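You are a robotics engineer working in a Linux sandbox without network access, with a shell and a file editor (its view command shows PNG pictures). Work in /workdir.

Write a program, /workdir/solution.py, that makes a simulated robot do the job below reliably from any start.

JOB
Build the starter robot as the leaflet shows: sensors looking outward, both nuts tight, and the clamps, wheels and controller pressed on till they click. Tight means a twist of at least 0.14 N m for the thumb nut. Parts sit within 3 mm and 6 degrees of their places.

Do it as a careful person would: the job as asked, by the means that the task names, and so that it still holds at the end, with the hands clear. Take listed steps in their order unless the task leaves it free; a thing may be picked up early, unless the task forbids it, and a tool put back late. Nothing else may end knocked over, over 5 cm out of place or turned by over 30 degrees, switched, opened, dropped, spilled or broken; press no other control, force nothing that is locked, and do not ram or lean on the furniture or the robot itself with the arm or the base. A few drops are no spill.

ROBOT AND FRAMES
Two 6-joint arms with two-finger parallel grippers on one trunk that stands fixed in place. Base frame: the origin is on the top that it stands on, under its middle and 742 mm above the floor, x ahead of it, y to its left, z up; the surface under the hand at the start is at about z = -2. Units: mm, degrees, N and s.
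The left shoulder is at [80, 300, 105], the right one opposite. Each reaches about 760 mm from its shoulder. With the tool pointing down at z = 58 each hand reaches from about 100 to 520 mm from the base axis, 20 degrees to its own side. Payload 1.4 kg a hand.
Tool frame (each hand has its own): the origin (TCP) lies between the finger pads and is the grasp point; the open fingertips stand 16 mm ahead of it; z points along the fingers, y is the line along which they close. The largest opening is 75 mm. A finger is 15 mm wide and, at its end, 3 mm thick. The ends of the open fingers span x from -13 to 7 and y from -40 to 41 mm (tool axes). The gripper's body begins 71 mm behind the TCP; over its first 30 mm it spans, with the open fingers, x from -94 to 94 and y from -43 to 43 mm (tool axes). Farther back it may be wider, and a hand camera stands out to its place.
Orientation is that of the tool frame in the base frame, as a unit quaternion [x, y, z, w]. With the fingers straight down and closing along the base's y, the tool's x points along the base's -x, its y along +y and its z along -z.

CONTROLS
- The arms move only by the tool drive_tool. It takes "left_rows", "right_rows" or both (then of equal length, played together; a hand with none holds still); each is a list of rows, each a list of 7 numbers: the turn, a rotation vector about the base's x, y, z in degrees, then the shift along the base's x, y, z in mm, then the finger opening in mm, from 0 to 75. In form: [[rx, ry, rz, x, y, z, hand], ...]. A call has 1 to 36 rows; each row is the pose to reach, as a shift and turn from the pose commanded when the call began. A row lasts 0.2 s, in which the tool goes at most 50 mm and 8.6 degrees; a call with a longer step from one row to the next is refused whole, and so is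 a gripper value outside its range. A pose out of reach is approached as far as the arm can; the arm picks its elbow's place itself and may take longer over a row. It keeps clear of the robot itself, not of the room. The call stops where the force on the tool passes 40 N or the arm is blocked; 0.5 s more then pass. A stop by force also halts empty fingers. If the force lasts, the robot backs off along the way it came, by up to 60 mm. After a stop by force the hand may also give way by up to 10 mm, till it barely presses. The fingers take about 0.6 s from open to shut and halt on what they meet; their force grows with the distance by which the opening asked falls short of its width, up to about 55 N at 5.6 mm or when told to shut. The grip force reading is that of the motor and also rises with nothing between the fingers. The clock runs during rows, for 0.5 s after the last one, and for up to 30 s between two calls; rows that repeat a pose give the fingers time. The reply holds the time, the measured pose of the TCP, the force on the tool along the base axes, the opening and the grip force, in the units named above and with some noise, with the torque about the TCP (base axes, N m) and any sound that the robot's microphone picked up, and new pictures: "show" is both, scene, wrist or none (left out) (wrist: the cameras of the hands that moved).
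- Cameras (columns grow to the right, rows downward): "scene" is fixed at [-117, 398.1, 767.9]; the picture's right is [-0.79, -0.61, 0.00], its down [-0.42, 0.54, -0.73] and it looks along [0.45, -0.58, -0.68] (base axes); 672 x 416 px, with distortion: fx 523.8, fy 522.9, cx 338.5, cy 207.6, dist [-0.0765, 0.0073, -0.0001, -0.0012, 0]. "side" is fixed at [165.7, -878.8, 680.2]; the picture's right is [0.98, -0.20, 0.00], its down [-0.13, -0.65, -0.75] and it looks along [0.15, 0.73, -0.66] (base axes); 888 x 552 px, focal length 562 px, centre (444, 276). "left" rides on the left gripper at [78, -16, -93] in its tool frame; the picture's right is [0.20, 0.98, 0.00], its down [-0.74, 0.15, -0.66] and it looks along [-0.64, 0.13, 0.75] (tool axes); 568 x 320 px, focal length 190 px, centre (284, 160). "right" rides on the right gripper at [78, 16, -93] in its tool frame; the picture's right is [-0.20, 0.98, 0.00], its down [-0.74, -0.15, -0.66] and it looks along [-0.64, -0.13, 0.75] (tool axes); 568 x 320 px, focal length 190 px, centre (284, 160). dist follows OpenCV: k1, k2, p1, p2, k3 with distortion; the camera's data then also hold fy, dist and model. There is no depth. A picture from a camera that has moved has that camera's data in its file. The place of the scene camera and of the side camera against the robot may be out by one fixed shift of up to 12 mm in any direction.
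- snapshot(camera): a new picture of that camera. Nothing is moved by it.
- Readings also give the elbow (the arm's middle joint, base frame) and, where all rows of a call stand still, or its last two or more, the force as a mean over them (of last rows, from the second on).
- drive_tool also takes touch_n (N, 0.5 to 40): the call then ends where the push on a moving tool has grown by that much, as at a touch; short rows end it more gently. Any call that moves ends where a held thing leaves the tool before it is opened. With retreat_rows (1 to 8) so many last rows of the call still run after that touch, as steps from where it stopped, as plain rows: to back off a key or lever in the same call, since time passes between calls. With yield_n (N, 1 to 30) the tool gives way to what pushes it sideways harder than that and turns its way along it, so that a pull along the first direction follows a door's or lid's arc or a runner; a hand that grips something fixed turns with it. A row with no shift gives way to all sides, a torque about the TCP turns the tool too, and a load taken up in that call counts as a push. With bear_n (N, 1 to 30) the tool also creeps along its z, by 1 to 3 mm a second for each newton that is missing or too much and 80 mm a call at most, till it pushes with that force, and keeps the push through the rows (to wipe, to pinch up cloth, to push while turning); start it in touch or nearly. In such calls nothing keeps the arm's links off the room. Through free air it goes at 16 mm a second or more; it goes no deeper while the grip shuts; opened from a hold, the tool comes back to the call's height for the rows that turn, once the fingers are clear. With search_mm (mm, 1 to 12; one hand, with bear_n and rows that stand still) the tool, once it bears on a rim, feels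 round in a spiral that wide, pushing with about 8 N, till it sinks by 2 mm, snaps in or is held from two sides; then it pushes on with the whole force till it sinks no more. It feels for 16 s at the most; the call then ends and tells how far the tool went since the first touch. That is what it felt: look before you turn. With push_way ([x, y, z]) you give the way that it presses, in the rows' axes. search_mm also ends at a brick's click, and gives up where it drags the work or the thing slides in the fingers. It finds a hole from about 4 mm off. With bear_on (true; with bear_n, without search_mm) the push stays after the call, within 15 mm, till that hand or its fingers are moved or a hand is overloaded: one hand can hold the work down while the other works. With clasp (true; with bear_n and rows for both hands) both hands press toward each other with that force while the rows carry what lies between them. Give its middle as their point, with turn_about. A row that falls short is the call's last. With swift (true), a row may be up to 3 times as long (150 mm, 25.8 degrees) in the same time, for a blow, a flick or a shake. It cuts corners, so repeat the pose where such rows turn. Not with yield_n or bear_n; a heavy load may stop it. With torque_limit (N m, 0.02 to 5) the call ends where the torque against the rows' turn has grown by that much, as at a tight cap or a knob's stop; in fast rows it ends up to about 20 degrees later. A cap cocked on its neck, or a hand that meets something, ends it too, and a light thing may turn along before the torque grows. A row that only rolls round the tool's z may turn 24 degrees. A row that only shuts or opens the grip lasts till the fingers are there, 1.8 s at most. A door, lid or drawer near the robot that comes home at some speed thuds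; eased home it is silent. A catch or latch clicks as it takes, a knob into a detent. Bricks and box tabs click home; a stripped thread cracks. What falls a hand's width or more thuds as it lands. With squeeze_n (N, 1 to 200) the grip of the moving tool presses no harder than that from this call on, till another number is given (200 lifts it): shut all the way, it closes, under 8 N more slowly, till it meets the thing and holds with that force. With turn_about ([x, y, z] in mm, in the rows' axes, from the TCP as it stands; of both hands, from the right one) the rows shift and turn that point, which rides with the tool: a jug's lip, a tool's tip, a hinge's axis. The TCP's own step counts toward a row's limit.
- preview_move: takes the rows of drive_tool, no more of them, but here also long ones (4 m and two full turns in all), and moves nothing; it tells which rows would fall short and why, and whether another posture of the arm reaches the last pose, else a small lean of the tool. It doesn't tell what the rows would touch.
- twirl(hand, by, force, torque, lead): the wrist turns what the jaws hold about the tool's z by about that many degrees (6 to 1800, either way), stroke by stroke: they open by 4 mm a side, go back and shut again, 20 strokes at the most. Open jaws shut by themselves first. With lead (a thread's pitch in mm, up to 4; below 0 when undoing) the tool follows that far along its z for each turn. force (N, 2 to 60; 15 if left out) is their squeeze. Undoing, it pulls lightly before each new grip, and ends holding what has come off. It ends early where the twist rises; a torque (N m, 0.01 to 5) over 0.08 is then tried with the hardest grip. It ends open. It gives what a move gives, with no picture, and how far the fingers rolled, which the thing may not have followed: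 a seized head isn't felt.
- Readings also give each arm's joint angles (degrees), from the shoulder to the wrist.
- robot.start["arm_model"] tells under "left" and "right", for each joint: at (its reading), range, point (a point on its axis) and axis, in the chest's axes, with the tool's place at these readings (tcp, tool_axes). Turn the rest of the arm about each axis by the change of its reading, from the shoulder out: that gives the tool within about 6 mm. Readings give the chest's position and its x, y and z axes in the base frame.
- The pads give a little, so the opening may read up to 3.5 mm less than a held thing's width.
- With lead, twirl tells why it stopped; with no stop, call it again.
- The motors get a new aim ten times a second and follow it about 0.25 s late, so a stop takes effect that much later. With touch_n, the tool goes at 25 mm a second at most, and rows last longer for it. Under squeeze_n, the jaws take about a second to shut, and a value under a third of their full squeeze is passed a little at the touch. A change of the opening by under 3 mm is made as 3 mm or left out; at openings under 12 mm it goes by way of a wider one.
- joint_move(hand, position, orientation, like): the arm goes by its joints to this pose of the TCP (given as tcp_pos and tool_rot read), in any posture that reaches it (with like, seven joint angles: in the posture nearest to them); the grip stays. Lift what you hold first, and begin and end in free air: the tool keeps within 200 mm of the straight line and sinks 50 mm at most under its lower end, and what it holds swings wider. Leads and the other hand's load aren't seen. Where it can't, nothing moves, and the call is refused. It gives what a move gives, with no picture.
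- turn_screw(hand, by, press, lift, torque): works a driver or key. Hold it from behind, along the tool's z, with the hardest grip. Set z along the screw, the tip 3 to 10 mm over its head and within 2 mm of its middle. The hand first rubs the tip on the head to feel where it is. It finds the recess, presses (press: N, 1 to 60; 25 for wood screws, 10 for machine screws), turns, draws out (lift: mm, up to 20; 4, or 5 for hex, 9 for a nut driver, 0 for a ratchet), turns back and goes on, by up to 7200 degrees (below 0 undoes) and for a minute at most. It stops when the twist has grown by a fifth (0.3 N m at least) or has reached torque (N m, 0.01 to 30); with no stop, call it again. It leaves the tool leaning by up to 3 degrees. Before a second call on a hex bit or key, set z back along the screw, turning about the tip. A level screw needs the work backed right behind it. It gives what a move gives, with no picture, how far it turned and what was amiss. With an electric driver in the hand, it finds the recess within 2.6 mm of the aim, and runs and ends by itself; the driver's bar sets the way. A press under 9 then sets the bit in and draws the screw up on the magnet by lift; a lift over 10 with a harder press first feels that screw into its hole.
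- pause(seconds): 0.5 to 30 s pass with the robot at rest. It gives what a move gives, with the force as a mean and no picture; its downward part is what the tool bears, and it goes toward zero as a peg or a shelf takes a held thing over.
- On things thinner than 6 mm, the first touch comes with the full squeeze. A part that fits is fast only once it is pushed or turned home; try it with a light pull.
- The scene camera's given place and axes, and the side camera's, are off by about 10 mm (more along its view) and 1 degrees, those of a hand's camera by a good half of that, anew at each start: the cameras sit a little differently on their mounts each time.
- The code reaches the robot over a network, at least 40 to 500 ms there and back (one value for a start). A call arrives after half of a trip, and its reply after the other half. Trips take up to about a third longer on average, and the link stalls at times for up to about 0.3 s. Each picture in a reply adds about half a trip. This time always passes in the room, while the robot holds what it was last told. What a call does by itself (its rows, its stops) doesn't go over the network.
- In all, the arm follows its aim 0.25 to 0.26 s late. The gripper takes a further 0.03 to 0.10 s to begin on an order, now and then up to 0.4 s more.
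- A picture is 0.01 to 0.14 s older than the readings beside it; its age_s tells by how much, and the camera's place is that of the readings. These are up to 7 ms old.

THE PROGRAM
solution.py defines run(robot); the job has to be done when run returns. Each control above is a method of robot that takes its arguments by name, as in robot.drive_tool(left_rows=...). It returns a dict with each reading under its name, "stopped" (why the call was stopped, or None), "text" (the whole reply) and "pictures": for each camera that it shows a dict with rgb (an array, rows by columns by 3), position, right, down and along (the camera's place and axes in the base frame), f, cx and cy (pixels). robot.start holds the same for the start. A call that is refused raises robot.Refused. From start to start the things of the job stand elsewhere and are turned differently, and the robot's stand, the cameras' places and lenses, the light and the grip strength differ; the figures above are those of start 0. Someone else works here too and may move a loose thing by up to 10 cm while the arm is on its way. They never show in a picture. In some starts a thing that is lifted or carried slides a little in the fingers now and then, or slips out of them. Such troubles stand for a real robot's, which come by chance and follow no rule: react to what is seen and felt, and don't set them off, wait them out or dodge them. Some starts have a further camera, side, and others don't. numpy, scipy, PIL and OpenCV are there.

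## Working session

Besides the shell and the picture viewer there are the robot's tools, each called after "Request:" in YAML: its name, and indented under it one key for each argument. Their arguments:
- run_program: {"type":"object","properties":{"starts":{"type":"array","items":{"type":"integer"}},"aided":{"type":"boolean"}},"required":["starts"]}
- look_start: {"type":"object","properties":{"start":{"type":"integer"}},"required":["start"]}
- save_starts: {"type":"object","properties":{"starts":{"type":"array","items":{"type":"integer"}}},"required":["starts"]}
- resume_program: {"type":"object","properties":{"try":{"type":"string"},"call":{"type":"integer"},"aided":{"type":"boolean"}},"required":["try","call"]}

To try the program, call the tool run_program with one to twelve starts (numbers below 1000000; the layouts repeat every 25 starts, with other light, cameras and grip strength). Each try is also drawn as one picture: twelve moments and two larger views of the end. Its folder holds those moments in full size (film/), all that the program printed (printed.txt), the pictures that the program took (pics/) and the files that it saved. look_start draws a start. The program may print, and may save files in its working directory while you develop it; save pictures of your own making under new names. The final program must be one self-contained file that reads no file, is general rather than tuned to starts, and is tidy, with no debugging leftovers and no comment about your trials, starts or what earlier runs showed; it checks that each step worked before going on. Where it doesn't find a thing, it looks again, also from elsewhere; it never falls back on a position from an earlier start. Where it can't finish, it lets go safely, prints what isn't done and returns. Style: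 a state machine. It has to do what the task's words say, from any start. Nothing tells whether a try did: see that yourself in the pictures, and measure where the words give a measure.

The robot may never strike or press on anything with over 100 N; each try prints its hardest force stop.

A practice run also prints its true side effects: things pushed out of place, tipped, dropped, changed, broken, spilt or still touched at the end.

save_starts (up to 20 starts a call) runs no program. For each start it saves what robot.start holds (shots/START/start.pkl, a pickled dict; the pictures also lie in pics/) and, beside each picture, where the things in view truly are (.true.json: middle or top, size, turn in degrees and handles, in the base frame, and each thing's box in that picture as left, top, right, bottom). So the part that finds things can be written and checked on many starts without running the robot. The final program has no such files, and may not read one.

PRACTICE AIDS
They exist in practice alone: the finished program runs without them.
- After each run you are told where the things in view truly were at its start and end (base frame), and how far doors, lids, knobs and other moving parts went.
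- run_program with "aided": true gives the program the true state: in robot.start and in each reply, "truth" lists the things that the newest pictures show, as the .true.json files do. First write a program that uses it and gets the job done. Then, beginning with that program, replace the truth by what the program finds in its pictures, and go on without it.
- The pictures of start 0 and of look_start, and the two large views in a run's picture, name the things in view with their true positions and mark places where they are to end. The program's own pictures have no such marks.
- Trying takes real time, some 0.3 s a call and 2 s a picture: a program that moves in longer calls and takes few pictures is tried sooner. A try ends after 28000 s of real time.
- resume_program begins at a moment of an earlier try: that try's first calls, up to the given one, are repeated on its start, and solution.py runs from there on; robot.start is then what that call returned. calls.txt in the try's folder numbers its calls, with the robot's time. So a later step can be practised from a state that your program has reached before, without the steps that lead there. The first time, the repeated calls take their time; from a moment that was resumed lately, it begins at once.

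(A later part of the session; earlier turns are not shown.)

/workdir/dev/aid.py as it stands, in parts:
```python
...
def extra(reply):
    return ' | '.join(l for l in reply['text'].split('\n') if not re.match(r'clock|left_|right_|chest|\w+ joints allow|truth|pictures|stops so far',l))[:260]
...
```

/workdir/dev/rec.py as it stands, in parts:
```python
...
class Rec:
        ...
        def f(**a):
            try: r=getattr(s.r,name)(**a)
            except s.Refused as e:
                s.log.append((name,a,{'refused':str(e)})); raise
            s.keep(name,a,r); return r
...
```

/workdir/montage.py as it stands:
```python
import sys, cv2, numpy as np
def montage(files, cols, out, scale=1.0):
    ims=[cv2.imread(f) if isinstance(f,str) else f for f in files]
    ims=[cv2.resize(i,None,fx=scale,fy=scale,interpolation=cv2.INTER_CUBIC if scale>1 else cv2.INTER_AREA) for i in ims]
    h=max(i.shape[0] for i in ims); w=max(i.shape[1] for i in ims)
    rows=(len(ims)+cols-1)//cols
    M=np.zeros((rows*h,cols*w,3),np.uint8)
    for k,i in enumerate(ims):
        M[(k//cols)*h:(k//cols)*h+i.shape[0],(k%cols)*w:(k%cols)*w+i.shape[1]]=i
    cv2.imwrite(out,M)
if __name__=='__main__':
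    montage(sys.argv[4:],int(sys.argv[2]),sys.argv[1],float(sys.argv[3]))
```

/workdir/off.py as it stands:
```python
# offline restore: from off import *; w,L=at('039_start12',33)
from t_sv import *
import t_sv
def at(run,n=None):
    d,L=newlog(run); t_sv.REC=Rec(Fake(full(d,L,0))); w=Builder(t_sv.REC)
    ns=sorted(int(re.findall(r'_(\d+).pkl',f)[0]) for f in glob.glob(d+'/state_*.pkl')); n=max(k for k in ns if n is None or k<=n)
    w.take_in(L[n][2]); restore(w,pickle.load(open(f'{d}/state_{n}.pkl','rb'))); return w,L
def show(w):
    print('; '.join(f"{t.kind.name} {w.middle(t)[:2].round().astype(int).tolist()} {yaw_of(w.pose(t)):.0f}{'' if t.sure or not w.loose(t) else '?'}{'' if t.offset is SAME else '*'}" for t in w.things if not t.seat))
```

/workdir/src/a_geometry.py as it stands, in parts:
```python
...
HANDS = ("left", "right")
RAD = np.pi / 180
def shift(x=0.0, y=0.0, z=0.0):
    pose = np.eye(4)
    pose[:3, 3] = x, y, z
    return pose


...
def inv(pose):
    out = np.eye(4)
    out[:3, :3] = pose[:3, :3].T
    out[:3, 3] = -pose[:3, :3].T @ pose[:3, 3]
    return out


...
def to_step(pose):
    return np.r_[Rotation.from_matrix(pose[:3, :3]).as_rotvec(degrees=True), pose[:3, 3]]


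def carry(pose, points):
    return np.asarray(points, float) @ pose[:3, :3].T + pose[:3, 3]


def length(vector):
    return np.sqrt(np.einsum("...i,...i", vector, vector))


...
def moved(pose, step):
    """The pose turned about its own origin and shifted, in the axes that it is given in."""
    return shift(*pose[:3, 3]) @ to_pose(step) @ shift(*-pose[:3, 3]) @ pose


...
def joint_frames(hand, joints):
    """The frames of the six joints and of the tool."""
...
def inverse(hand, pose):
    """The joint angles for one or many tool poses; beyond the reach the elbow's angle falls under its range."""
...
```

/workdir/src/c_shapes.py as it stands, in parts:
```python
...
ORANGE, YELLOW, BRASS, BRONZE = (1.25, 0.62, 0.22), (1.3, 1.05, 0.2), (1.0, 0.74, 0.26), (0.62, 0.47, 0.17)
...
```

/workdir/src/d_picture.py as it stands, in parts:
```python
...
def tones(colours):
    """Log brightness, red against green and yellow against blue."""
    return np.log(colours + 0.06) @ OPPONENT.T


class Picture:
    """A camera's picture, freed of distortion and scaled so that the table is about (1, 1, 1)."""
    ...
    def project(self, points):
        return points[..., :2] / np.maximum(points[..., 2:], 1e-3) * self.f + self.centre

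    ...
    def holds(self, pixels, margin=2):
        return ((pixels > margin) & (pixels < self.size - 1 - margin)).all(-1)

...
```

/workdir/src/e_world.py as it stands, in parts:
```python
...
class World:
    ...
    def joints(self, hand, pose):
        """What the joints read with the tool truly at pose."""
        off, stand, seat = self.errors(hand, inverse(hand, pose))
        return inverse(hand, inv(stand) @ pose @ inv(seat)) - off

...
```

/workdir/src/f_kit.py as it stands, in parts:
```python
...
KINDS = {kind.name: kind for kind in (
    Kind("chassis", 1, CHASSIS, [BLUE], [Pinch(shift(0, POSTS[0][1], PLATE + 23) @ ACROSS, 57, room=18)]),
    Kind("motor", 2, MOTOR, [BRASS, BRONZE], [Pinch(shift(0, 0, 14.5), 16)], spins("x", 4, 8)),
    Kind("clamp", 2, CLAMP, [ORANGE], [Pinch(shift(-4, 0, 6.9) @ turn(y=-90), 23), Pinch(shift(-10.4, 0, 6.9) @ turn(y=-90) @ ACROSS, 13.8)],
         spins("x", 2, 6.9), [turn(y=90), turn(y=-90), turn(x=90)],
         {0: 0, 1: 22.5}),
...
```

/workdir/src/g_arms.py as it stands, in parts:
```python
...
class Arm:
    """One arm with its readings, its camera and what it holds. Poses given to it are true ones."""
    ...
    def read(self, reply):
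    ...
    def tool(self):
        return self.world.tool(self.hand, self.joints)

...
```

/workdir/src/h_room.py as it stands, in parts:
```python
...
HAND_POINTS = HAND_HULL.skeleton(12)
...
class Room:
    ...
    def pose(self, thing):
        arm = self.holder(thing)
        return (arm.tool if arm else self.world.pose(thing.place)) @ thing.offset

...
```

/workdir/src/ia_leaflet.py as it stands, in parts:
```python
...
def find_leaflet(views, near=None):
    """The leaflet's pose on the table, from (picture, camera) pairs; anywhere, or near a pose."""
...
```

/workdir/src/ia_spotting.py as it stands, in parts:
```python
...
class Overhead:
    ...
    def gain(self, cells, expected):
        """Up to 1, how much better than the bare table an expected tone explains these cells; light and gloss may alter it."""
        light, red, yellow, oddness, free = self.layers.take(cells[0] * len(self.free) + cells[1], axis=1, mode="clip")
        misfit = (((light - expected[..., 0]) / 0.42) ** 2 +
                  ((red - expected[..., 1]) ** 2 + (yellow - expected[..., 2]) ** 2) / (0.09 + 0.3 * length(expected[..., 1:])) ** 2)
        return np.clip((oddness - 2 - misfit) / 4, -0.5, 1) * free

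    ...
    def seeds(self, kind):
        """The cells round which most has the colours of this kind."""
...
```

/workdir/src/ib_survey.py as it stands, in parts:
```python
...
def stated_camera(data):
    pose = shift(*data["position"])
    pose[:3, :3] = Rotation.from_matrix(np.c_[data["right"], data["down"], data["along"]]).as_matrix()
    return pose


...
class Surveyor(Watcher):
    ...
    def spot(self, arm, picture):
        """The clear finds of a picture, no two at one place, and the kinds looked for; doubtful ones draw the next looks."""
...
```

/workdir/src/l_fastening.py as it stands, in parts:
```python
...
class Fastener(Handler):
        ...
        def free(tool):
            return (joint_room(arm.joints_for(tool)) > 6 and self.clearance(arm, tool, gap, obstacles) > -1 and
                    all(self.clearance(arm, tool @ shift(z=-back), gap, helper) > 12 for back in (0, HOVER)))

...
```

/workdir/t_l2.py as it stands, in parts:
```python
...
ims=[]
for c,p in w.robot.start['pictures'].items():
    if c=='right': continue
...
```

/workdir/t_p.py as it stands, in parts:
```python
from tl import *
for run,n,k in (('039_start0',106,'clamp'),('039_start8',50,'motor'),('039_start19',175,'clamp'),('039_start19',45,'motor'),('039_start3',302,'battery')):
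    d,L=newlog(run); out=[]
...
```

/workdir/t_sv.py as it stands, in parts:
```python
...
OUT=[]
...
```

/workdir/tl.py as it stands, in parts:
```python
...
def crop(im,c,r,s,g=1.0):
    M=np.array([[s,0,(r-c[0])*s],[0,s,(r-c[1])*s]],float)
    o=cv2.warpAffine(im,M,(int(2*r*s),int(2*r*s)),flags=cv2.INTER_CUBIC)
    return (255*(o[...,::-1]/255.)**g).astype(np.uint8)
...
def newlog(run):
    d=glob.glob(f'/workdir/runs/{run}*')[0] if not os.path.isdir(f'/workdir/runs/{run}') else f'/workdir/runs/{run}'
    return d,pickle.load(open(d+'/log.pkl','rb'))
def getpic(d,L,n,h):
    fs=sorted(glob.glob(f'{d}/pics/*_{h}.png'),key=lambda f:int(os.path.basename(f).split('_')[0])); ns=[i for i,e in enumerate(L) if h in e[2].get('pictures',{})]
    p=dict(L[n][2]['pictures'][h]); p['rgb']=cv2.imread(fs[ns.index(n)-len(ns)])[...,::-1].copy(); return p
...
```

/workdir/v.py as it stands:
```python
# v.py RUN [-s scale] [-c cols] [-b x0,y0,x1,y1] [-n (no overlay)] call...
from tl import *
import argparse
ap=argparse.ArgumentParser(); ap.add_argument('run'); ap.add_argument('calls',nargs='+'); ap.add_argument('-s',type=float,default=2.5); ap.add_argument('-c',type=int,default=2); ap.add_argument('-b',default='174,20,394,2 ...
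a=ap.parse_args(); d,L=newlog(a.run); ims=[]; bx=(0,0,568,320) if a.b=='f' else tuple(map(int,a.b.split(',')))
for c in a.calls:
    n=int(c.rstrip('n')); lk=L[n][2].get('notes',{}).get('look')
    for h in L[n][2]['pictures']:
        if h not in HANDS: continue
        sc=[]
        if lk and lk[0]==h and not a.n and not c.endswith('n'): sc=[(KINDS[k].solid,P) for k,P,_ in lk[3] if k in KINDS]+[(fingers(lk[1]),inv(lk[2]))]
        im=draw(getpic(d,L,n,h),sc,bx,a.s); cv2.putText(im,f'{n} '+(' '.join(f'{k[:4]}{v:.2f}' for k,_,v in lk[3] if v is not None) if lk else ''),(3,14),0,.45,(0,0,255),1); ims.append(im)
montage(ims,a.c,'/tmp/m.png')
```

View /tmp/m.png

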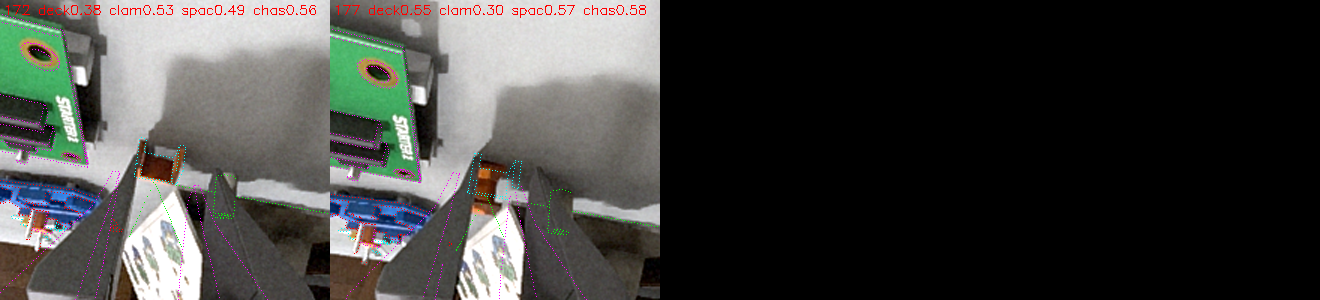

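```bash
cd /workdir && sed -n '/^BASE/,/^def forward/p' src/a_geometry.py | head -40; grep -n "def joint_room" -A6 src/a_geometry.py; cat > t_a.py <<'E'
from off import *
w,L=at('039_start8'); d,_=newlog('039_start8'); ims=[]; c=[]
for n in list(range(0,38))+list(range(209,280)):
    for arm in w.arms:
        if arm.hand in L[n][2].get('pictures',{}):
            arm.read(L[n][2]); q=carry(inv(arm.camera),(374,497,3)); p=getpic(d,L,n,arm.hand); pic=Picture(p)
            if q[2]>30 and pic.holds(u:=pic.project(q),5) and length(q)<400:
                c.append((n,round(length(q)))); im=crop(p['rgb'],u,25,3); cv2.putText(im,f'{n} {length(q):.0f}',(3,14),0,.45,(0,0,255),1); ims.append(im)
print(c); montage(ims[:8],8,'/tmp/m.png')
for s in (0,3,6,8,12,15,19):
    w,L=at(f'039_start{s}',39); d,_=newlog(f'039_start{s}'); P=w.pose(w.leaflet); V=[]
    for n in range(min(int(re.findall(r'_(\d+).pkl',f)[0]) for f in glob.glob(d+'/state_*.pkl'))+1):
        for arm in w.arms:
            if arm.hand in L[n][2].get('pictures',{}): arm.read(L[n][2]); V.append((Picture(getpic(d,L,n,arm.hand)),arm.camera))
    fixed = [(Picture(x), stated_camera(x)) for c, x in w.robot.start["pictures"].items() if c not in HANDS]
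    P0,s0=find_leaflet(fixed+V[:2]); P1,s1=find_leaflet(V,P)
    print(s,len(fixed),round(s0),to_step(inv(P1)@P0)[2:5],round(s1),to_step(inv(P1)@P)[2:5],[round(find_leaflet([v],P)[1]) for v in V])
E
python3 t_a.py
```

```text
BASE = {"left": np.array([60.0, 300.0, 105.0]), "right": np.array([60.0, -300.0, 105.0])}
LINKS = ((0, 0, 0), (20, 0, 0), (0, 0, 264), (-60, 0, 245), (0, 0, 74.05), (0, 0, 0))
AXES = (2, 1, 1, 1, 0, 2)
FLANGE = np.array([44.0, 0.0, 166.3])
LOWEST = np.array([-148.0, -88, 14, -88, -88, -118])
HIGHEST = np.array([148.0, 118, 158, 88, 88, 118])


def joint_frames(hand, joints):
    """The frames of the six joints and of the tool."""
    pose, frames = shift(*BASE[hand]), []
    for link, axis, angle in zip(LINKS, AXES, joints):
        pose = pose @ shift(*link) @ turn(*(np.eye(3)[axis] * angle))
        frames.append(pose)
    return frames + [pose @ shift(*FLANGE)]


def forward(hand, joints):
149:def joint_room(joints):
150-    """How many degrees the joint nearest to its end has left."""
151-    return np.minimum(joints - LOWEST, HIGHEST - joints).min(-1)
152-
153-
154-def postures_between(hand, start, goal, pace):
155-    """Postures evenly spaced in the joints, so that the tool goes about pace mm from one to the next."""
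[(0, 303), (7, 333), (8, 258), (9, 214), (12, 373), (30, 202), (31, 206), (224, 346), (225, 201), (226, 209), (242, 382), (253, 256), (254, 197), (255, 201), (256, 214), (268, 384), (272, 381)]
0 2 274 [ -1.  -13.6 -26. ] 462 [0. 0. 0.] [0, 18, 73, 84, 72, 15, 70, 0, 1, 143, 0, 0, 0, 0, 99]
3 2 313 [ -8.  15. -45.] 324 [ -8.  15. -45.] [7, 3, 0, 4, 23, 56, 1, 0, 0, 2, 0, 157, 44, 70, 0, 11, 0, 92, 30, 0, 0, 0, 26, 0]
6 2 146 [ 0.  -3.  -0.1] 601 [0. 0. 0.] [3, 71, 27, 67, 16, 49, 0, 5, 0, 0, 0, 0, 0, 0, 89, 277, 14, 20, 74]
8 2 358 [ -0.   -5.8 -18.1] 671 [ 1.  0. -6.] [1, 7, 1, 28, 15, 0, 0, 65, 0, 242, 65, 72, 63, 5, 58, 0, 0, 0, 78, 54, 64, 0, 0, 87, 0, 0, 0, 2, 0, 0]
12 2 211 [  1.   11.4 -33.2] 511 [-1.  3.  3.] [20, 13, 17, 81, 7, 36, 14, 0, 208, 0, 16, 5, 0, 2, 41, 0, 0, 39, 0, 0, 0, 7, 0, 0, 0, 0, 194]
15 2 400 [ 1.  -7.3 -0.2] 421 [2. 0. 0.] [106, 44, 3, 1, 21, 0, 214, 1, 8, 102, 0, 112]
19 2 184 [ -2.  -33.   -8.3] 266 [-1. -3. -6.] [13, 105, 1, 23, 24, 50, 1, 0, 42, 5, 84]
```

View /tmp/m.png

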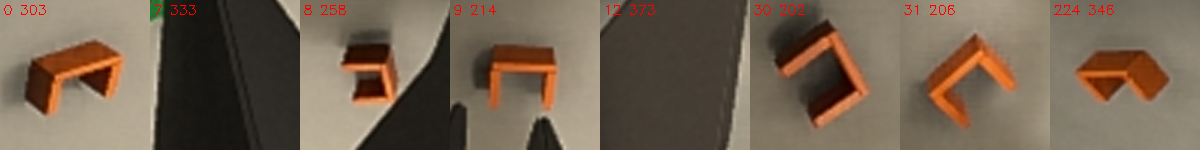

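```bash
cd /workdir && cat src/ia_spotting.py; cat > t_a.py <<'E'
from off import *
w,L=at('039_start8',38); d,_=newlog('039_start8'); t_sv.KNOWN=[]; t_sv.run=''
for n in (9,30,31):
    arm=w.arms[0]; arm.read(L[n][2]); OUT.clear(); c,v,k=w.spot(arm,Picture(getpic(d,L,n,arm.hand)))
    print(n,[(o['k'],o['m'].round(),round(o['sup'],2),round(o['hue'],2),round(o['shown'],2)) for o in OUT if length(o['m'][:2]-(374,497))<60],[f.kind.name for f in c])
E
python3 t_a.py | sed 's/np.float64//g;s/array//g'
```

```text
# ------------------------------------------------------------------ spotting parts in a picture

GRID, FARTHEST = 1.5, 340.0


@dataclass(eq=False)
class Find:
    """A part that a picture seems to show: how it rests, its pose in the camera, and how well it fits."""
    kind: Kind
    rest: np.ndarray
    pose: np.ndarray
    fit: float
    support: float = 0.0
    hue: float = 0.0
    shown: float = 0.0
    lead: float = 0.0

    @property
    def score(self):
        return self.support + 0.5 * self.hue + 0.3 * self.fit - 0.08 * (self.rest is not SAME)

    @property
    def middle(self):
        return carry(self.pose, self.kind.solid.middle)


class Overhead:
    """A picture redrawn on a level grid just over the table, in tones against the bare table around."""

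    def __init__(self, picture, camera, table, scene, area):
        self.picture, self.camera, self.table, self.scene = picture, camera, table, scene
        steps = np.arange(-FARTHEST - 60, FARTHEST + 60, GRID)
        self.points = np.dstack(np.meshgrid(steps + camera[0, 3], steps + camera[1, 3], table + 10, indexing="ij"))
        seen = carry(inv(camera), self.points)
        pixels = picture.project(seen)
        self.rays = seen / np.maximum(seen[..., 2:], 1)
        free = picture.holds(pixels) & (length(seen) < FARTHEST + 60) & area(self.points)
        free[free] = render(scene, self.rays[free], camera[2, :3])[0] < 0
        self.free = ndimage.binary_erosion(free, iterations=2)
        tone = tones(np.maximum(picture.sample(pixels), 0))
        bare = (self.free & (length(tone[..., 1:] - 0.04) < 0.16) & (tone[..., 0] > -1.2)).astype(np.float32)[..., None]
        around = cv2.blur(tone * bare, (71, 71)) / (cv2.blur(bare, (71, 71))[..., None] + 1e-4)
        filled = np.clip(np.where(bare, tone, around) * 100 + 160, 0, 255).astype(np.uint8)
        self.tone = tone - (cv2.medianBlur(filled, 31).astype(np.float32) - 159.5) / 100
        light = self.tone[..., 0]
        detail = cv2.GaussianBlur((light - cv2.GaussianBlur(light, None, 2)) ** 2, None, 1.5)
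        hue = length(self.tone[..., 1:])
        self.oddness = (light / np.where(light > 0, 0.12, 0.3)) ** 2 + (hue / 0.09) ** 2 + np.minimum(detail / 0.035 ** 2, 4)
        self.layers = np.dstack([self.tone, np.minimum(self.oddness, 8), self.free]).reshape(-1, 5).T.astype(np.float32, order="C")

    def gain(self, cells, expected):
        """Up to 1, how much better than the bare table an expected tone explains these cells; light and gloss may alter it."""
        light, red, yellow, oddness, free = self.layers.take(cells[0] * len(self.free) + cells[1], axis=1, mode="clip")
        misfit = (((light - expected[..., 0]) / 0.42) ** 2 +
                  ((red - expected[..., 1]) ** 2 + (yellow - expected[..., 2]) ** 2) / (0.09 + 0.3 * length(expected[..., 1:])) ** 2)
        return np.clip((oddness - 2 - misfit) / 4, -0.5, 1) * free

    def shows(self, point):
        """From 0 to 1, how plainly a part at this point of the camera's frame would be seen."""
        eye, way = self.camera[:3, 3], self.camera[:3, :3] @ point
        x, y = ((eye + way * (self.points[0, 0, 2] - eye[2]) / way[2] - self.points[0, 0])[:2] / GRID).astype(int).clip(8, len(self.free) - 8)
        return self.free[x - 8:x + 8, y - 8:y + 8].all() * np.clip((FARTHEST - length(point)) / 120, 0, 1)

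    def clutter(self, points):
        """For each point, the shares of the table round it that don't look bare, and that are shown at all."""
        near = self.free & (length(self.points - self.camera[:3, 3]) < FARTHEST)
        shares = cv2.blur(np.dstack([near & (self.oddness > 4), near]).astype(np.float32), (17, 17))
        return shares[tuple(((points - self.points[0, 0])[:, :2] / GRID).astype(int).clip(0, len(near) - 1).T)].T

    def seeds(self, kind):
        """The cells round which most has the colours of this kind."""
        odd, likeness = np.nonzero(self.free & (self.oddness > 2)), np.zeros(self.free.shape, np.float32)
        likeness[odd] = np.max([self.gain(odd, tones(np.array(colour))) for colour in kind.colours], 0).clip(0)
        size = kind.solid.radius / GRID
        likeness = cv2.GaussianBlur(likeness, None, size / 3.5)
        peaks = np.argwhere((likeness == cv2.dilate(likeness, np.ones((int(size) + 4,) * 2))) & (likeness > 0.14))
        return sorted(peaks, key=lambda cell: -likeness[tuple(cell)])[:kind.count + 4]

    def template(self, kind, pose, seed, stride, reach):
        """The cells near a seed that a part at this pose in the camera covers, and its tones there."""
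        patch = np.clip(seed[:, None] + stride * np.mgrid[-reach:reach + 1, -reach:reach + 1].reshape(2, -1), 0, len(self.free) - 1)
        owner, _, colour = render([(kind.solid, pose)], self.rays[tuple(patch)], self.camera[2, :3])
        return patch[:, owner == 0], tones(colour[owner == 0]).astype(np.float32)

    def on_table(self, kind, rest, yaw, ray):
        """The pose in the camera of a part that rests on the table with its middle on this ray."""
        level, eye, way = turn(z=yaw) @ rest, self.camera[:3, 3], self.camera[:3, :3] @ ray
        middle = carry(level, kind.solid.middle)
        return inv(self.camera) @ shift(*(eye + way * (self.table + middle[2] - eye[2]) / way[2] - middle)) @ level

    def match(self, kind, rest, yaw, seed):
        """The best place near a seed for a part that rests and is turned like this."""
        stride = max(round(kind.solid.radius / 16), 1)
        cells, expected = self.template(kind, self.on_table(kind, rest, yaw, self.rays[tuple(seed)]), seed, stride, 18)
        moves = np.clip(seed[:, None] + stride * np.mgrid[-5:6, -5:6].reshape(2, -1), 0, len(self.free) - 1) - seed[:, None]
        gains = self.gain(cells[:, None] + moves[..., None], expected).sum(1)
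        ray = self.rays[tuple(seed + moves[:, gains.argmax()])]
        return Find(kind, rest, self.on_table(kind, rest, yaw, ray), gains.max() / (len(expected) + 10))

    def refine(self, find, seed):
        """Fits the edges of a find, and measures how far its hues agree and how much of it is shown."""
        solid = find.kind.solid
        about = restep(shift(*-carry(self.camera, find.middle)) @ self.camera @ find.pose)
        spread = np.array([1.5, 1.5, 7, solid.radius / 9, solid.radius / 9, 3])
        seen = sight(self.picture, [(solid, find.pose), *self.scene], 0, self.camera[2, :3], about * spread ** 2 @ about.T)
        find.pose, find.support = seen.pose, min(seen.support, 1.35 * seen.weakest) * seen.count / (seen.count + 4)
        cells, expected = self.template(find.kind, find.pose, seed, 1, int(1.5 * solid.radius))
        free = self.free[tuple(cells)]
        one, other = (tone[free, 1:] * np.minimum(1.5 * np.exp(tone[free, :1]), 1) for tone in (expected, self.tone[tuple(cells)]))
        find.hue = 1 - 2 * ((one - other) ** 2).sum() / ((one ** 2).sum() + (other ** 2).sum() + 0.02 * len(one) + 1e-6)
        find.shown = free.sum() / (len(free) + 1)
        return find

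    def finds(self, kind, rests):
        """The best find at each seed, with its lead over other ways in which the part might lie there."""
        for seed in self.seeds(kind):
            peaks = []
            for rest in rests:
                ring = [self.match(kind, rest, yaw, seed) for yaw in np.arange(0, kind.period(rest), 15)]
                top = np.argmax([find.fit for find in ring])
                tops = [find for index, find in enumerate(ring) if find.fit >= max(ring[index - 1].fit, ring[index + 1 - len(ring)].fit)]
                if ring[top].fit > 0.12:
                    peaks += {*sorted(tops, key=lambda find: -find.fit)[:3], ring[top - len(ring) // 2]}
            peaks.sort(key=lambda find: -find.fit)
            if max((self.refine(find, seed).support for find in peaks[:2 * len(rests)]), default=0) > 0.15:
                peaks = peaks[:2 * len(rests)] + [self.refine(find, seed) for find in peaks[2 * len(rests):]]
                best, *others = sorted(peaks, key=lambda find: -find.score)
                rivals = [find.score for find in others if kind.turned(inv(best.pose) @ find.pose) > 25]
                best.lead = min(best.score - max(rivals, default=0), 0.3)
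                yield best


9 [('motor', ([371., 497.,   4.]), (0.27), np.float32(0.21), (0.77)), ('battery', ([381., 501.,   2.]), (0.29), np.float32(0.13), (0.81))] ['deck']
30 [('sensor', ([379., 487.,   8.]), (0.2), np.float32(-0.34), (0.99))] []
31 [] ['deck', 'spacer', 'motor']
```

```bash
cd /workdir && grep -n "def tones" -A8 src/d_picture.py; sed -n '/^class Picture/,/def project/p' src/d_picture.py; cat > t_a.py <<'E'
from off import *
w,L=at('039_start8',38); d,_=newlog('039_start8'); t_sv.KNOWN=[]; t_sv.run=''
np.set_printoptions(precision=2); print(tones(np.array(ORANGE)))
for n in (9,30,31):
    arm=w.arms[0]; arm.read(L[n][2]); OUT.clear(); c,v,k=w.spot(arm,Picture(getpic(d,L,n,arm.hand)))
    m=(length(v.points[...,:2]-(374,497))<25)&(length(v.tone[...,1:])>0.3)
    print(n,m.sum(),np.percentile(v.tone[m],[15,50,85],axis=0).ravel(),v.gain(np.nonzero(m),tones(np.array(ORANGE))).mean(),v.free[m].mean(),[v.points[tuple(s)].round() for s in v.seeds(KINDS['clamp'])],[x.name for x in k][:3])
E
python3 t_a.py | sed 's/np.float64//g;s/array//g'; cat t_sv2.py
```

```text
6:def tones(colours):
7-    """Log brightness, red against green and yellow against blue."""
8-    return np.log(colours + 0.06) @ OPPONENT.T
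9-
10-
11-class Picture:
12-    """A camera's picture, freed of distortion and scaled so that the table is about (1, 1, 1)."""
13-
14-    def __init__(self, data):
class Picture:
    """A camera's picture, freed of distortion and scaled so that the table is about (1, 1, 1)."""

    def __init__(self, data):
        some = data["rgb"][::3, ::3].reshape(-1, 3).astype(float)
        pale = some[np.argsort(2 * some.min(1) - some.max(1))[len(some) * 3 // 5:]]
        white = np.maximum(np.median(pale, 0), 20)
        self.rgb = (data["rgb"] / white).astype(np.float32)
        self.f, self.centre = data["f"], np.array([data["cx"], data["cy"]]) - 0.5
        if "dist" in data:
            lens = np.array([[self.f, 0, self.centre[0]], [0, self.f, self.centre[1]], [0, 0, 1]])
            self.rgb = cv2.undistort(self.rgb, lens, np.array(data["dist"], float))
        self.size = np.array(self.rgb.shape[1::-1])

    def project(self, points):
[-0.46  0.66  1.22]
9 191 [-0.97  0.34  0.39 -0.46  0.53  0.79 -0.09  0.63  1.11] 0.8054665706324022 0.9947643979057592 [([323., 710.,   5.]), ([365., 705.,   5.]), ([407., 701.,   5.]), ([251., 719.,   5.]), ([204., 725.,   5.]), ([360., 689.,   5.])] ['chassis', 'motor', 'clamp']
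30 179 [-1.54  0.34  0.35 -0.44  0.45  0.52  0.07  0.72  0.85] 0.25513212769892185 1.0 [([554., 688.,   5.]), ([530., 691.,   5.]), ([574., 687.,   5.]), ([425., 702.,   5.]), ([646., 679.,   5.]), ([623., 682.,   5.])] ['chassis', 'motor', 'clamp']
31 206 [-0.63  0.34  0.39 -0.28  0.53  0.77 -0.09  0.64  1.13] 0.862999766536932 1.0 [([467., 695.,   5.]), ([380., 705.,   5.]), ([445., 698.,   5.]), ([547., 686.,   5.]), ([431., 699.,   5.]), ([404., 702.,   5.])] ['chassis', 'motor', 'clamp']
from tl import *
ims=[]
for tag in sys.argv[1]:
    O=[o for f in glob.glob(f'/tmp/sv{tag}_*.pkl') for o in pickle.load(open(f,'rb'))[0]]
    ok=lambda o:bool(o['sup']>CLEAR_FIND and o['shown']>.7 and o['hue']>0)
    print(tag,{k:(sum(ok(o) for o in O if o['k']==k and o['e']<22),sum(not ok(o) for o in O if o['k']==k and o['e']<22),sum(ok(o) for o in O if o['k']==k and o['e']>=22)) for k in sorted({o['k'] for o in O})})
for f in sorted(glob.glob(f'/tmp/sv{tag}_*.pkl')):
    O,odd,shown,th=pickle.load(open(f,'rb'))
    print([(o['n'],round(float(o['sup']),2),round(float(o['hue']),1),round(float(o['shown']),1)) for o in O if o['k']==sys.argv[2] and o['e']<30])
    c=(odd/(shown+1e-3)).reshape(40,61); s=np.minimum(shown,1).reshape(40,61)
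    im=np.dstack([s*(1-np.minimum(c*4,1)),s*(1-np.minimum(c*4,1)),s]); im=cv2.resize((im*255).astype(np.uint8),None,fx=8,fy=8,interpolation=0)
    for k,P in th: cv2.putText(im,k[:2],(int((P[1,3]+762)/25*8)-5,int((P[0,3]+102)/25*8)+3),0,.3,(255,0,0))
    ims.append(im[:260,70:420])
montage(ims,3,'/tmp/m.png')
```

```bash
cd /workdir && cat > t_a.py <<'E'
from tl import *
class W:
    def travel(s,*a): pass
R=[]
for run in sorted(glob.glob('runs/03[3-9]_*')):
    try: d,L=newlog(run[5:])
    except Exception: continue
    arms={h:Arm(h,W(),None) for h in HANDS}
    for n,(nm,a,r) in enumerate(L):
        for h in HANDS:
            if h+'_rows' in a and 'left_force' in r:
                arm=arms[h]; arm.read(r)
                if arm.joints[2]<125: continue
                fr=joint_frames(h,arm.joints); up=np.linspace(fr[1][:3,3],fr[2][:3,3],27)
                hull=carry(fr[-1],HAND_POINTS); D=length(hull[:,None]-up); i,j=np.unravel_index(D.argmin(),D.shape)
                wr=np.array([fr[3][:3,3],*carry(fr[4],[(-50,0,0),(0,0,0)])])
                R.append((round(D.min()),j,HAND_POINTS[i].round(),length(wr[:,None]-up).min(1).round(),arm.joints.round()[1:],round(length(arm.force)),run[5:],n,'meet' in r['text']))
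R.sort(key=lambda x:x[3].min()); last=None
for x in R[:60]:
    if last is None or x[6]!=last[6] or abs(x[5]-last[5])>1 or abs(x[7]-last[7])>9: print(*x)
    last=x
print()
R.sort(key=lambda x:x[0])
for x in R[:14]: print(*x)
E
python3 t_a.py | sed 's/  */ /g;s/\. / /g;s/_start/ /'
```

```text
135 0 [ 97 36 -130.] [163 244 201.] [ -2 153 -4 41 -57.] 1 038 11 31 False
142 0 [ 97 36 -130.] [164 246 205.] [ 0 153 -7 40 -59.] 2 038 11 32 False
142 0 [ 97 36 -130.] [165 246 204.] [ -0 153 -4 37 -57.] 17 038 11 33 False
143 0 [ 97 36 -130.] [165 248 206.] [ -0 153 -6 37 -57.] 0 038 11 189 False
60 0 [ 97 -24 -130.] [169 226 176.] [-25 152 23 6 8.] 1 039 15 167 False
73 0 [ 97 -24 -130.] [169 231 182.] [-22 152 19 6 8.] 6 039 15 170 False
73 0 [ 97 -24 -130.] [169 231 181.] [-22 152 19 6 7.] 9 039 15 171 False
108 0 [ 97 36 -130.] [170 239 190.] [-12 151 13 44 -49.] 1 038 11 28 False
72 0 [ 97 -24 -130.] [170 232 183.] [-22 151 19 6 8.] 6 039 15 169 False
73 0 [ 97 -24 -130.] [170 232 183.] [-21 151 19 6 7.] 13 039 15 172 False
80 0 [ 97 -24 -130.] [171 235 187.] [-18 151 17 5 5.] 28 039 15 177 False
99 0 [-34 50 -55.] [197 218 171.] [-19 142 58 1 -87.] 17 039 3 338 False
78 0 [ 97 -24 -130.] [172 236 187.] [-18 151 18 6 6.] 28 039 15 173 False
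80 0 [ 97 -12 -130.] [172 236 187.] [-18 151 18 5 5.] 30 039 15 174 False
80 0 [ 97 -24 -130.] [172 237 188.] [-18 151 17 5 6.] 27 039 15 178 False
78 0 [ 97 -24 -130.] [172 236 187.] [-18 151 18 8 5.] 7 039 15 179 False
100 0 [-34 50 -55.] [198 219 172.] [-20 142 58 1 -87.] 3 039 3 339 False
101 0 [-34 50 -55.] [197 219 172.] [-20 142 58 1 -87.] 1 039 3 340 False
101 0 [-45 50 -55.] [200 221 174.] [-20 141 59 -1 -89.] 11 039 3 330 False
101 0 [-34 50 -55.] [199 221 174.] [-20 142 59 0 -88.] 14 039 3 335 False
103 0 [-45 50 -55.] [200 223 175.] [-20 141 58 -1 -89.] 2 039 3 332 False
110 0 [-57 -50 -55.] [198 224 176.] [-18 142 55 -2 94.] 1 039 3 307 False
110 0 [-57 -50 -55.] [198 224 176.] [-18 142 55 -2 94.] 7 039 3 308 False
103 0 [-45 50 -55.] [201 223 176.] [-21 141 58 -1 -90.] 3 039 3 328 False
103 0 [-45 50 -55.] [201 223 176.] [-21 141 58 -1 -90.] 6 039 3 329 False
103 0 [-45 50 -55.] [200 223 176.] [-20 141 58 -1 -89.] 4 039 3 331 False
103 0 [-34 50 -55.] [200 223 176.] [-20 141 58 -1 -89.] 2 039 3 333 False
111 0 [-57 -50 -55.] [198 225 177.] [-18 142 55 -2 93.] 1 039 3 310 False
126 0 [ -22 -50 -110.] [186 228 178.] [-22 146 39 8 85.] 1 039 3 256 False
108 0 [-57 -50 -55.] [201 226 178.] [-19 141 57 -2 94.] 1 039 3 305 False
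103 0 [-45 50 -55.] [203 225 178.] [-21 140 60 -1 -90.] 1 039 3 327 False
128 0 [ -22 -50 -110.] [186 229 179.] [-22 146 38 8 83.] 1 039 3 254 False
108 0 [-57 -50 -55.] [202 227 179.] [-19 140 58 -2 94.] 1 039 3 304 False
128 0 [ -10 -50 -110.] [185 230 180.] [-22 147 37 8 79.] 1 039 3 251 False
102 0 [-45 50 -55.] [206 227 180.] [-21 139 61 -1 -89.] 1 039 3 325 False
47 0 [ 97 -24 -130.] [185 235 185.] [-30 147 33 7 9.] 1 039 15 166 False
78 0 [ 97 -36 -94.] [201 238 188.] [-11 141 49 -0 39.] 1 038 11 6 False
127 0 [ -22 -50 -110.] [204 238 189.] [-28 140 52 8 87.] 2 039 3 258 False
108 0 [-57 -50 -55.] [214 237 189.] [-21 136 64 -2 94.] 1 039 3 303 False
78 0 [ 97 -36 -94.] [202 239 190.] [-11 141 49 -0 39.] 2 038 11 5 False

47 0 [ 97 -24 -130.] [185 235 185.] [-30 147 33 7 9.] 1 039 15 166 False
49 0 [ 97 -12 -130.] [191 240 190.] [-30 145 36 9 7.] 2 039 15 181 False
54 3 [ 97 36 -82.] [224 252 204.] [ -5 131 64 4 -24.] 1 039 3 377 False
54 3 [ 97 36 -82.] [222 252 204.] [ -5 132 62 4 -25.] 3 039 3 380 False
54 3 [ 97 36 -82.] [222 252 204.] [ -5 132 62 3 -25.] 0 039 3 383 False
54 3 [ 97 36 -82.] [222 252 204.] [ -5 132 62 3 -25.] 2 039 3 384 False
55 3 [ 97 36 -82.] [223 253 204.] [ -5 132 63 4 -25.] 2 039 3 379 False
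55 3 [ 97 36 -82.] [222 252 204.] [ -5 132 62 4 -25.] 6 039 3 381 False
55 2 [ 97 36 -82.] [222 253 204.] [ -5 132 61 2 -25.] 13 039 3 382 False
55 3 [ 97 36 -82.] [224 253 205.] [ -5 131 64 4 -25.] 1 039 3 378 False
55 4 [ 97 36 -82.] [226 255 206.] [ -6 130 66 4 -24.] 1 039 3 376 False
56 3 [ 97 36 -82.] [223 254 205.] [ -4 132 62 3 -25.] 3 039 3 385 False
57 2 [ 97 36 -82.] [223 257 208.] [ -4 132 60 2 -24.] 3 039 3 387 False
57 2 [ 97 36 -82.] [223 257 208.] [ -4 132 60 2 -24.] 1 039 3 388 False
```

```bash
cd /workdir && cat > t_a.py <<'E'
from off import *
w,L=at('039_start15',170); show(w); a=w.arms[0]; d,_=newlog('039_start15')
for n in (167,169,170,172,173):
    a.read(L[n][2]); H=carry(a.tool,HAND_POINTS); print(n,a.tool[:3,3],H[H[:,2].argmin()],a.force,a.torque*10,L[n][2]['clock'])
f=sorted(glob.glob(d+'/film/*.png')); print([x.split('/')[-1] for x in f])
b=cv2.imread(min(f,key=lambda x:abs(int(x.split('_')[-1][:-5])-L[172][2]['clock']))); cv2.imwrite('/tmp/m.png',b); print(b.shape)
E
python3 t_a.py
```

```text
leaflet [548, 88] -37; deck [213, 138] -37; spacer [251, -275] 5; clamp [274, 171] 143; spacer [202, 41] -3; controller [333, -178] 135; spacer [322, 191] 0; spacer [236, -30] -5; wheel [180, -89] 146; nut [333, -117] -3; sensor [268, -233] -162; chassis [346, 27] -118; nut [425, -47] 9; battery [148, -32] 95; sensor [642, -204] 27; sensor [532, -100] -172; strip [586, -261] 139; wheel [459, -328] -25
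167 [257.  182.8  25. ] [178.  287.6  38.8] [0.5 0.6 0.6] [0.3 0.1 0. ] 409.9
169 [267.2 176.   22.2] [187.8 280.9  33.4] [-1.5  0.8  5.6] [-0.7  0.3 -0.3] 412.7
170 [267.4 176.4  21.9] [187.8 281.2  32.6] [-0.2  0.1  6.3] [-0.9  0.2  0.1] 413.9
172 [266.3 175.   19.4] [186.7 279.7  31.5] [-2.5  3.1 12.7] [-1.8  0.5 -0.6] 416.6
173 [264.4 168.8  10.7] [185.8 273.6  27. ] [-11.6   3.6  25.1] [ 3.6 -2.8  1.8] 418.6
['00_0s.png', '01_24s.png', '02_63s.png', '03_88s.png', '04_126s.png', '05_154s.png', '06_196s.png', '07_231s.png', '08_290s.png', '09_343s.png', '10_430s.png', '11_501s.png']
(400, 640, 3)
```

View /tmp/m.png

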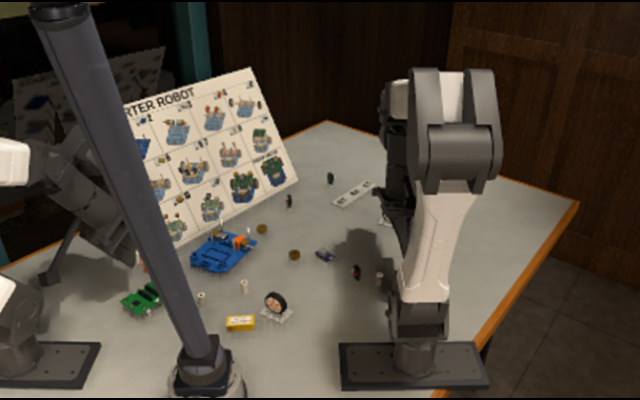

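```bash
cd /workdir && cat > t_a.py <<'E'
from off import *
w,L=at('039_start15',170); a=w.arms[0]; h='left'; cmd=None
for n,(nm,ar,r) in enumerate(L[:178]):
    if nm=='joint_move' and ar['hand']==h: cmd=shift(*ar['position']); cmd[:3,:3]=Rotation.from_quat(ar['orientation']).as_matrix()
    elif h+'_rows' in ar and cmd is not None: cmd=moved(cmd,np.array(ar[h+'_rows'][-1][:6]))
    if n>=165:
        a.read(r); print(n,nm[:5],a.joints,(inverse(h,cmd)-a.joints)*RAD*[80,80,80,10,10,10],extra(r))
E
python3 t_a.py; python3 v.py 039_start15 166 167n 172n -c 3 -s 0.75 -b f
```

```text
165 drive [  0.  -10.4 121.1  81.    0.7   0.5] [ 0.2 -0.2  0.1 -0.   0.  -0. ] 
166 drive [-23.5 -29.9 146.7  32.9   6.6   8.5] [ 0.2 -0.   0.4 -0.   0.   0. ] 
167 drive [-24.5 -24.7 151.6  23.    6.4   8. ] [ 0.1  0.4  0.  -0.   0.   0. ] 
168 drive [-24.7 -22.4 151.7  19.    6.4   7.8] [-0.2  1.1  0.5  0.1 -0.  -0. ] 
169 drive [-24.9 -21.9 151.3  19.1   6.2   7.5] [-0.2  1.2  1.5  0.2 -0.1 -0. ] 
170 drive [-24.8 -22.1 151.6  18.8   6.2   7.6] [-0.4  1.5  2.1  0.3 -0.1 -0. ] 
171 drive [-25.1 -22.2 151.7  18.7   5.9   7.1] [-0.1  2.   2.4  0.5 -0.1  0. ] 
172 drive [-25.3 -21.2 151.4  18.7   6.    7. ] [ 0.1  2.8  3.4  0.3 -0.1  0.1] 
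173 drive [-26.7 -17.6 150.7  18.    5.8   5.7] [ 0.4  4.4  3.4 -0.4 -0.4  0. ] 
174 drive [-26.8 -17.5 150.7  17.7   5.4   4.6] [ 0.8  4.4  3.4 -1.  -0.6  0.2] 
175 drive [-26.6 -17.7 150.8  17.6   5.6   4.7] [ 0.9  4.5  3.2 -1.1 -0.7  0.3] 
176 drive [-26.7 -17.7 150.8  17.6   5.5   5.1] [ 1.2  4.5  3.1 -1.1 -0.7  0.4] 
177 drive [-26.4 -17.7 151.   17.3   4.7   5.4] [ 0.8  4.6  2.9 -1.1 -0.6  0.3] 
```

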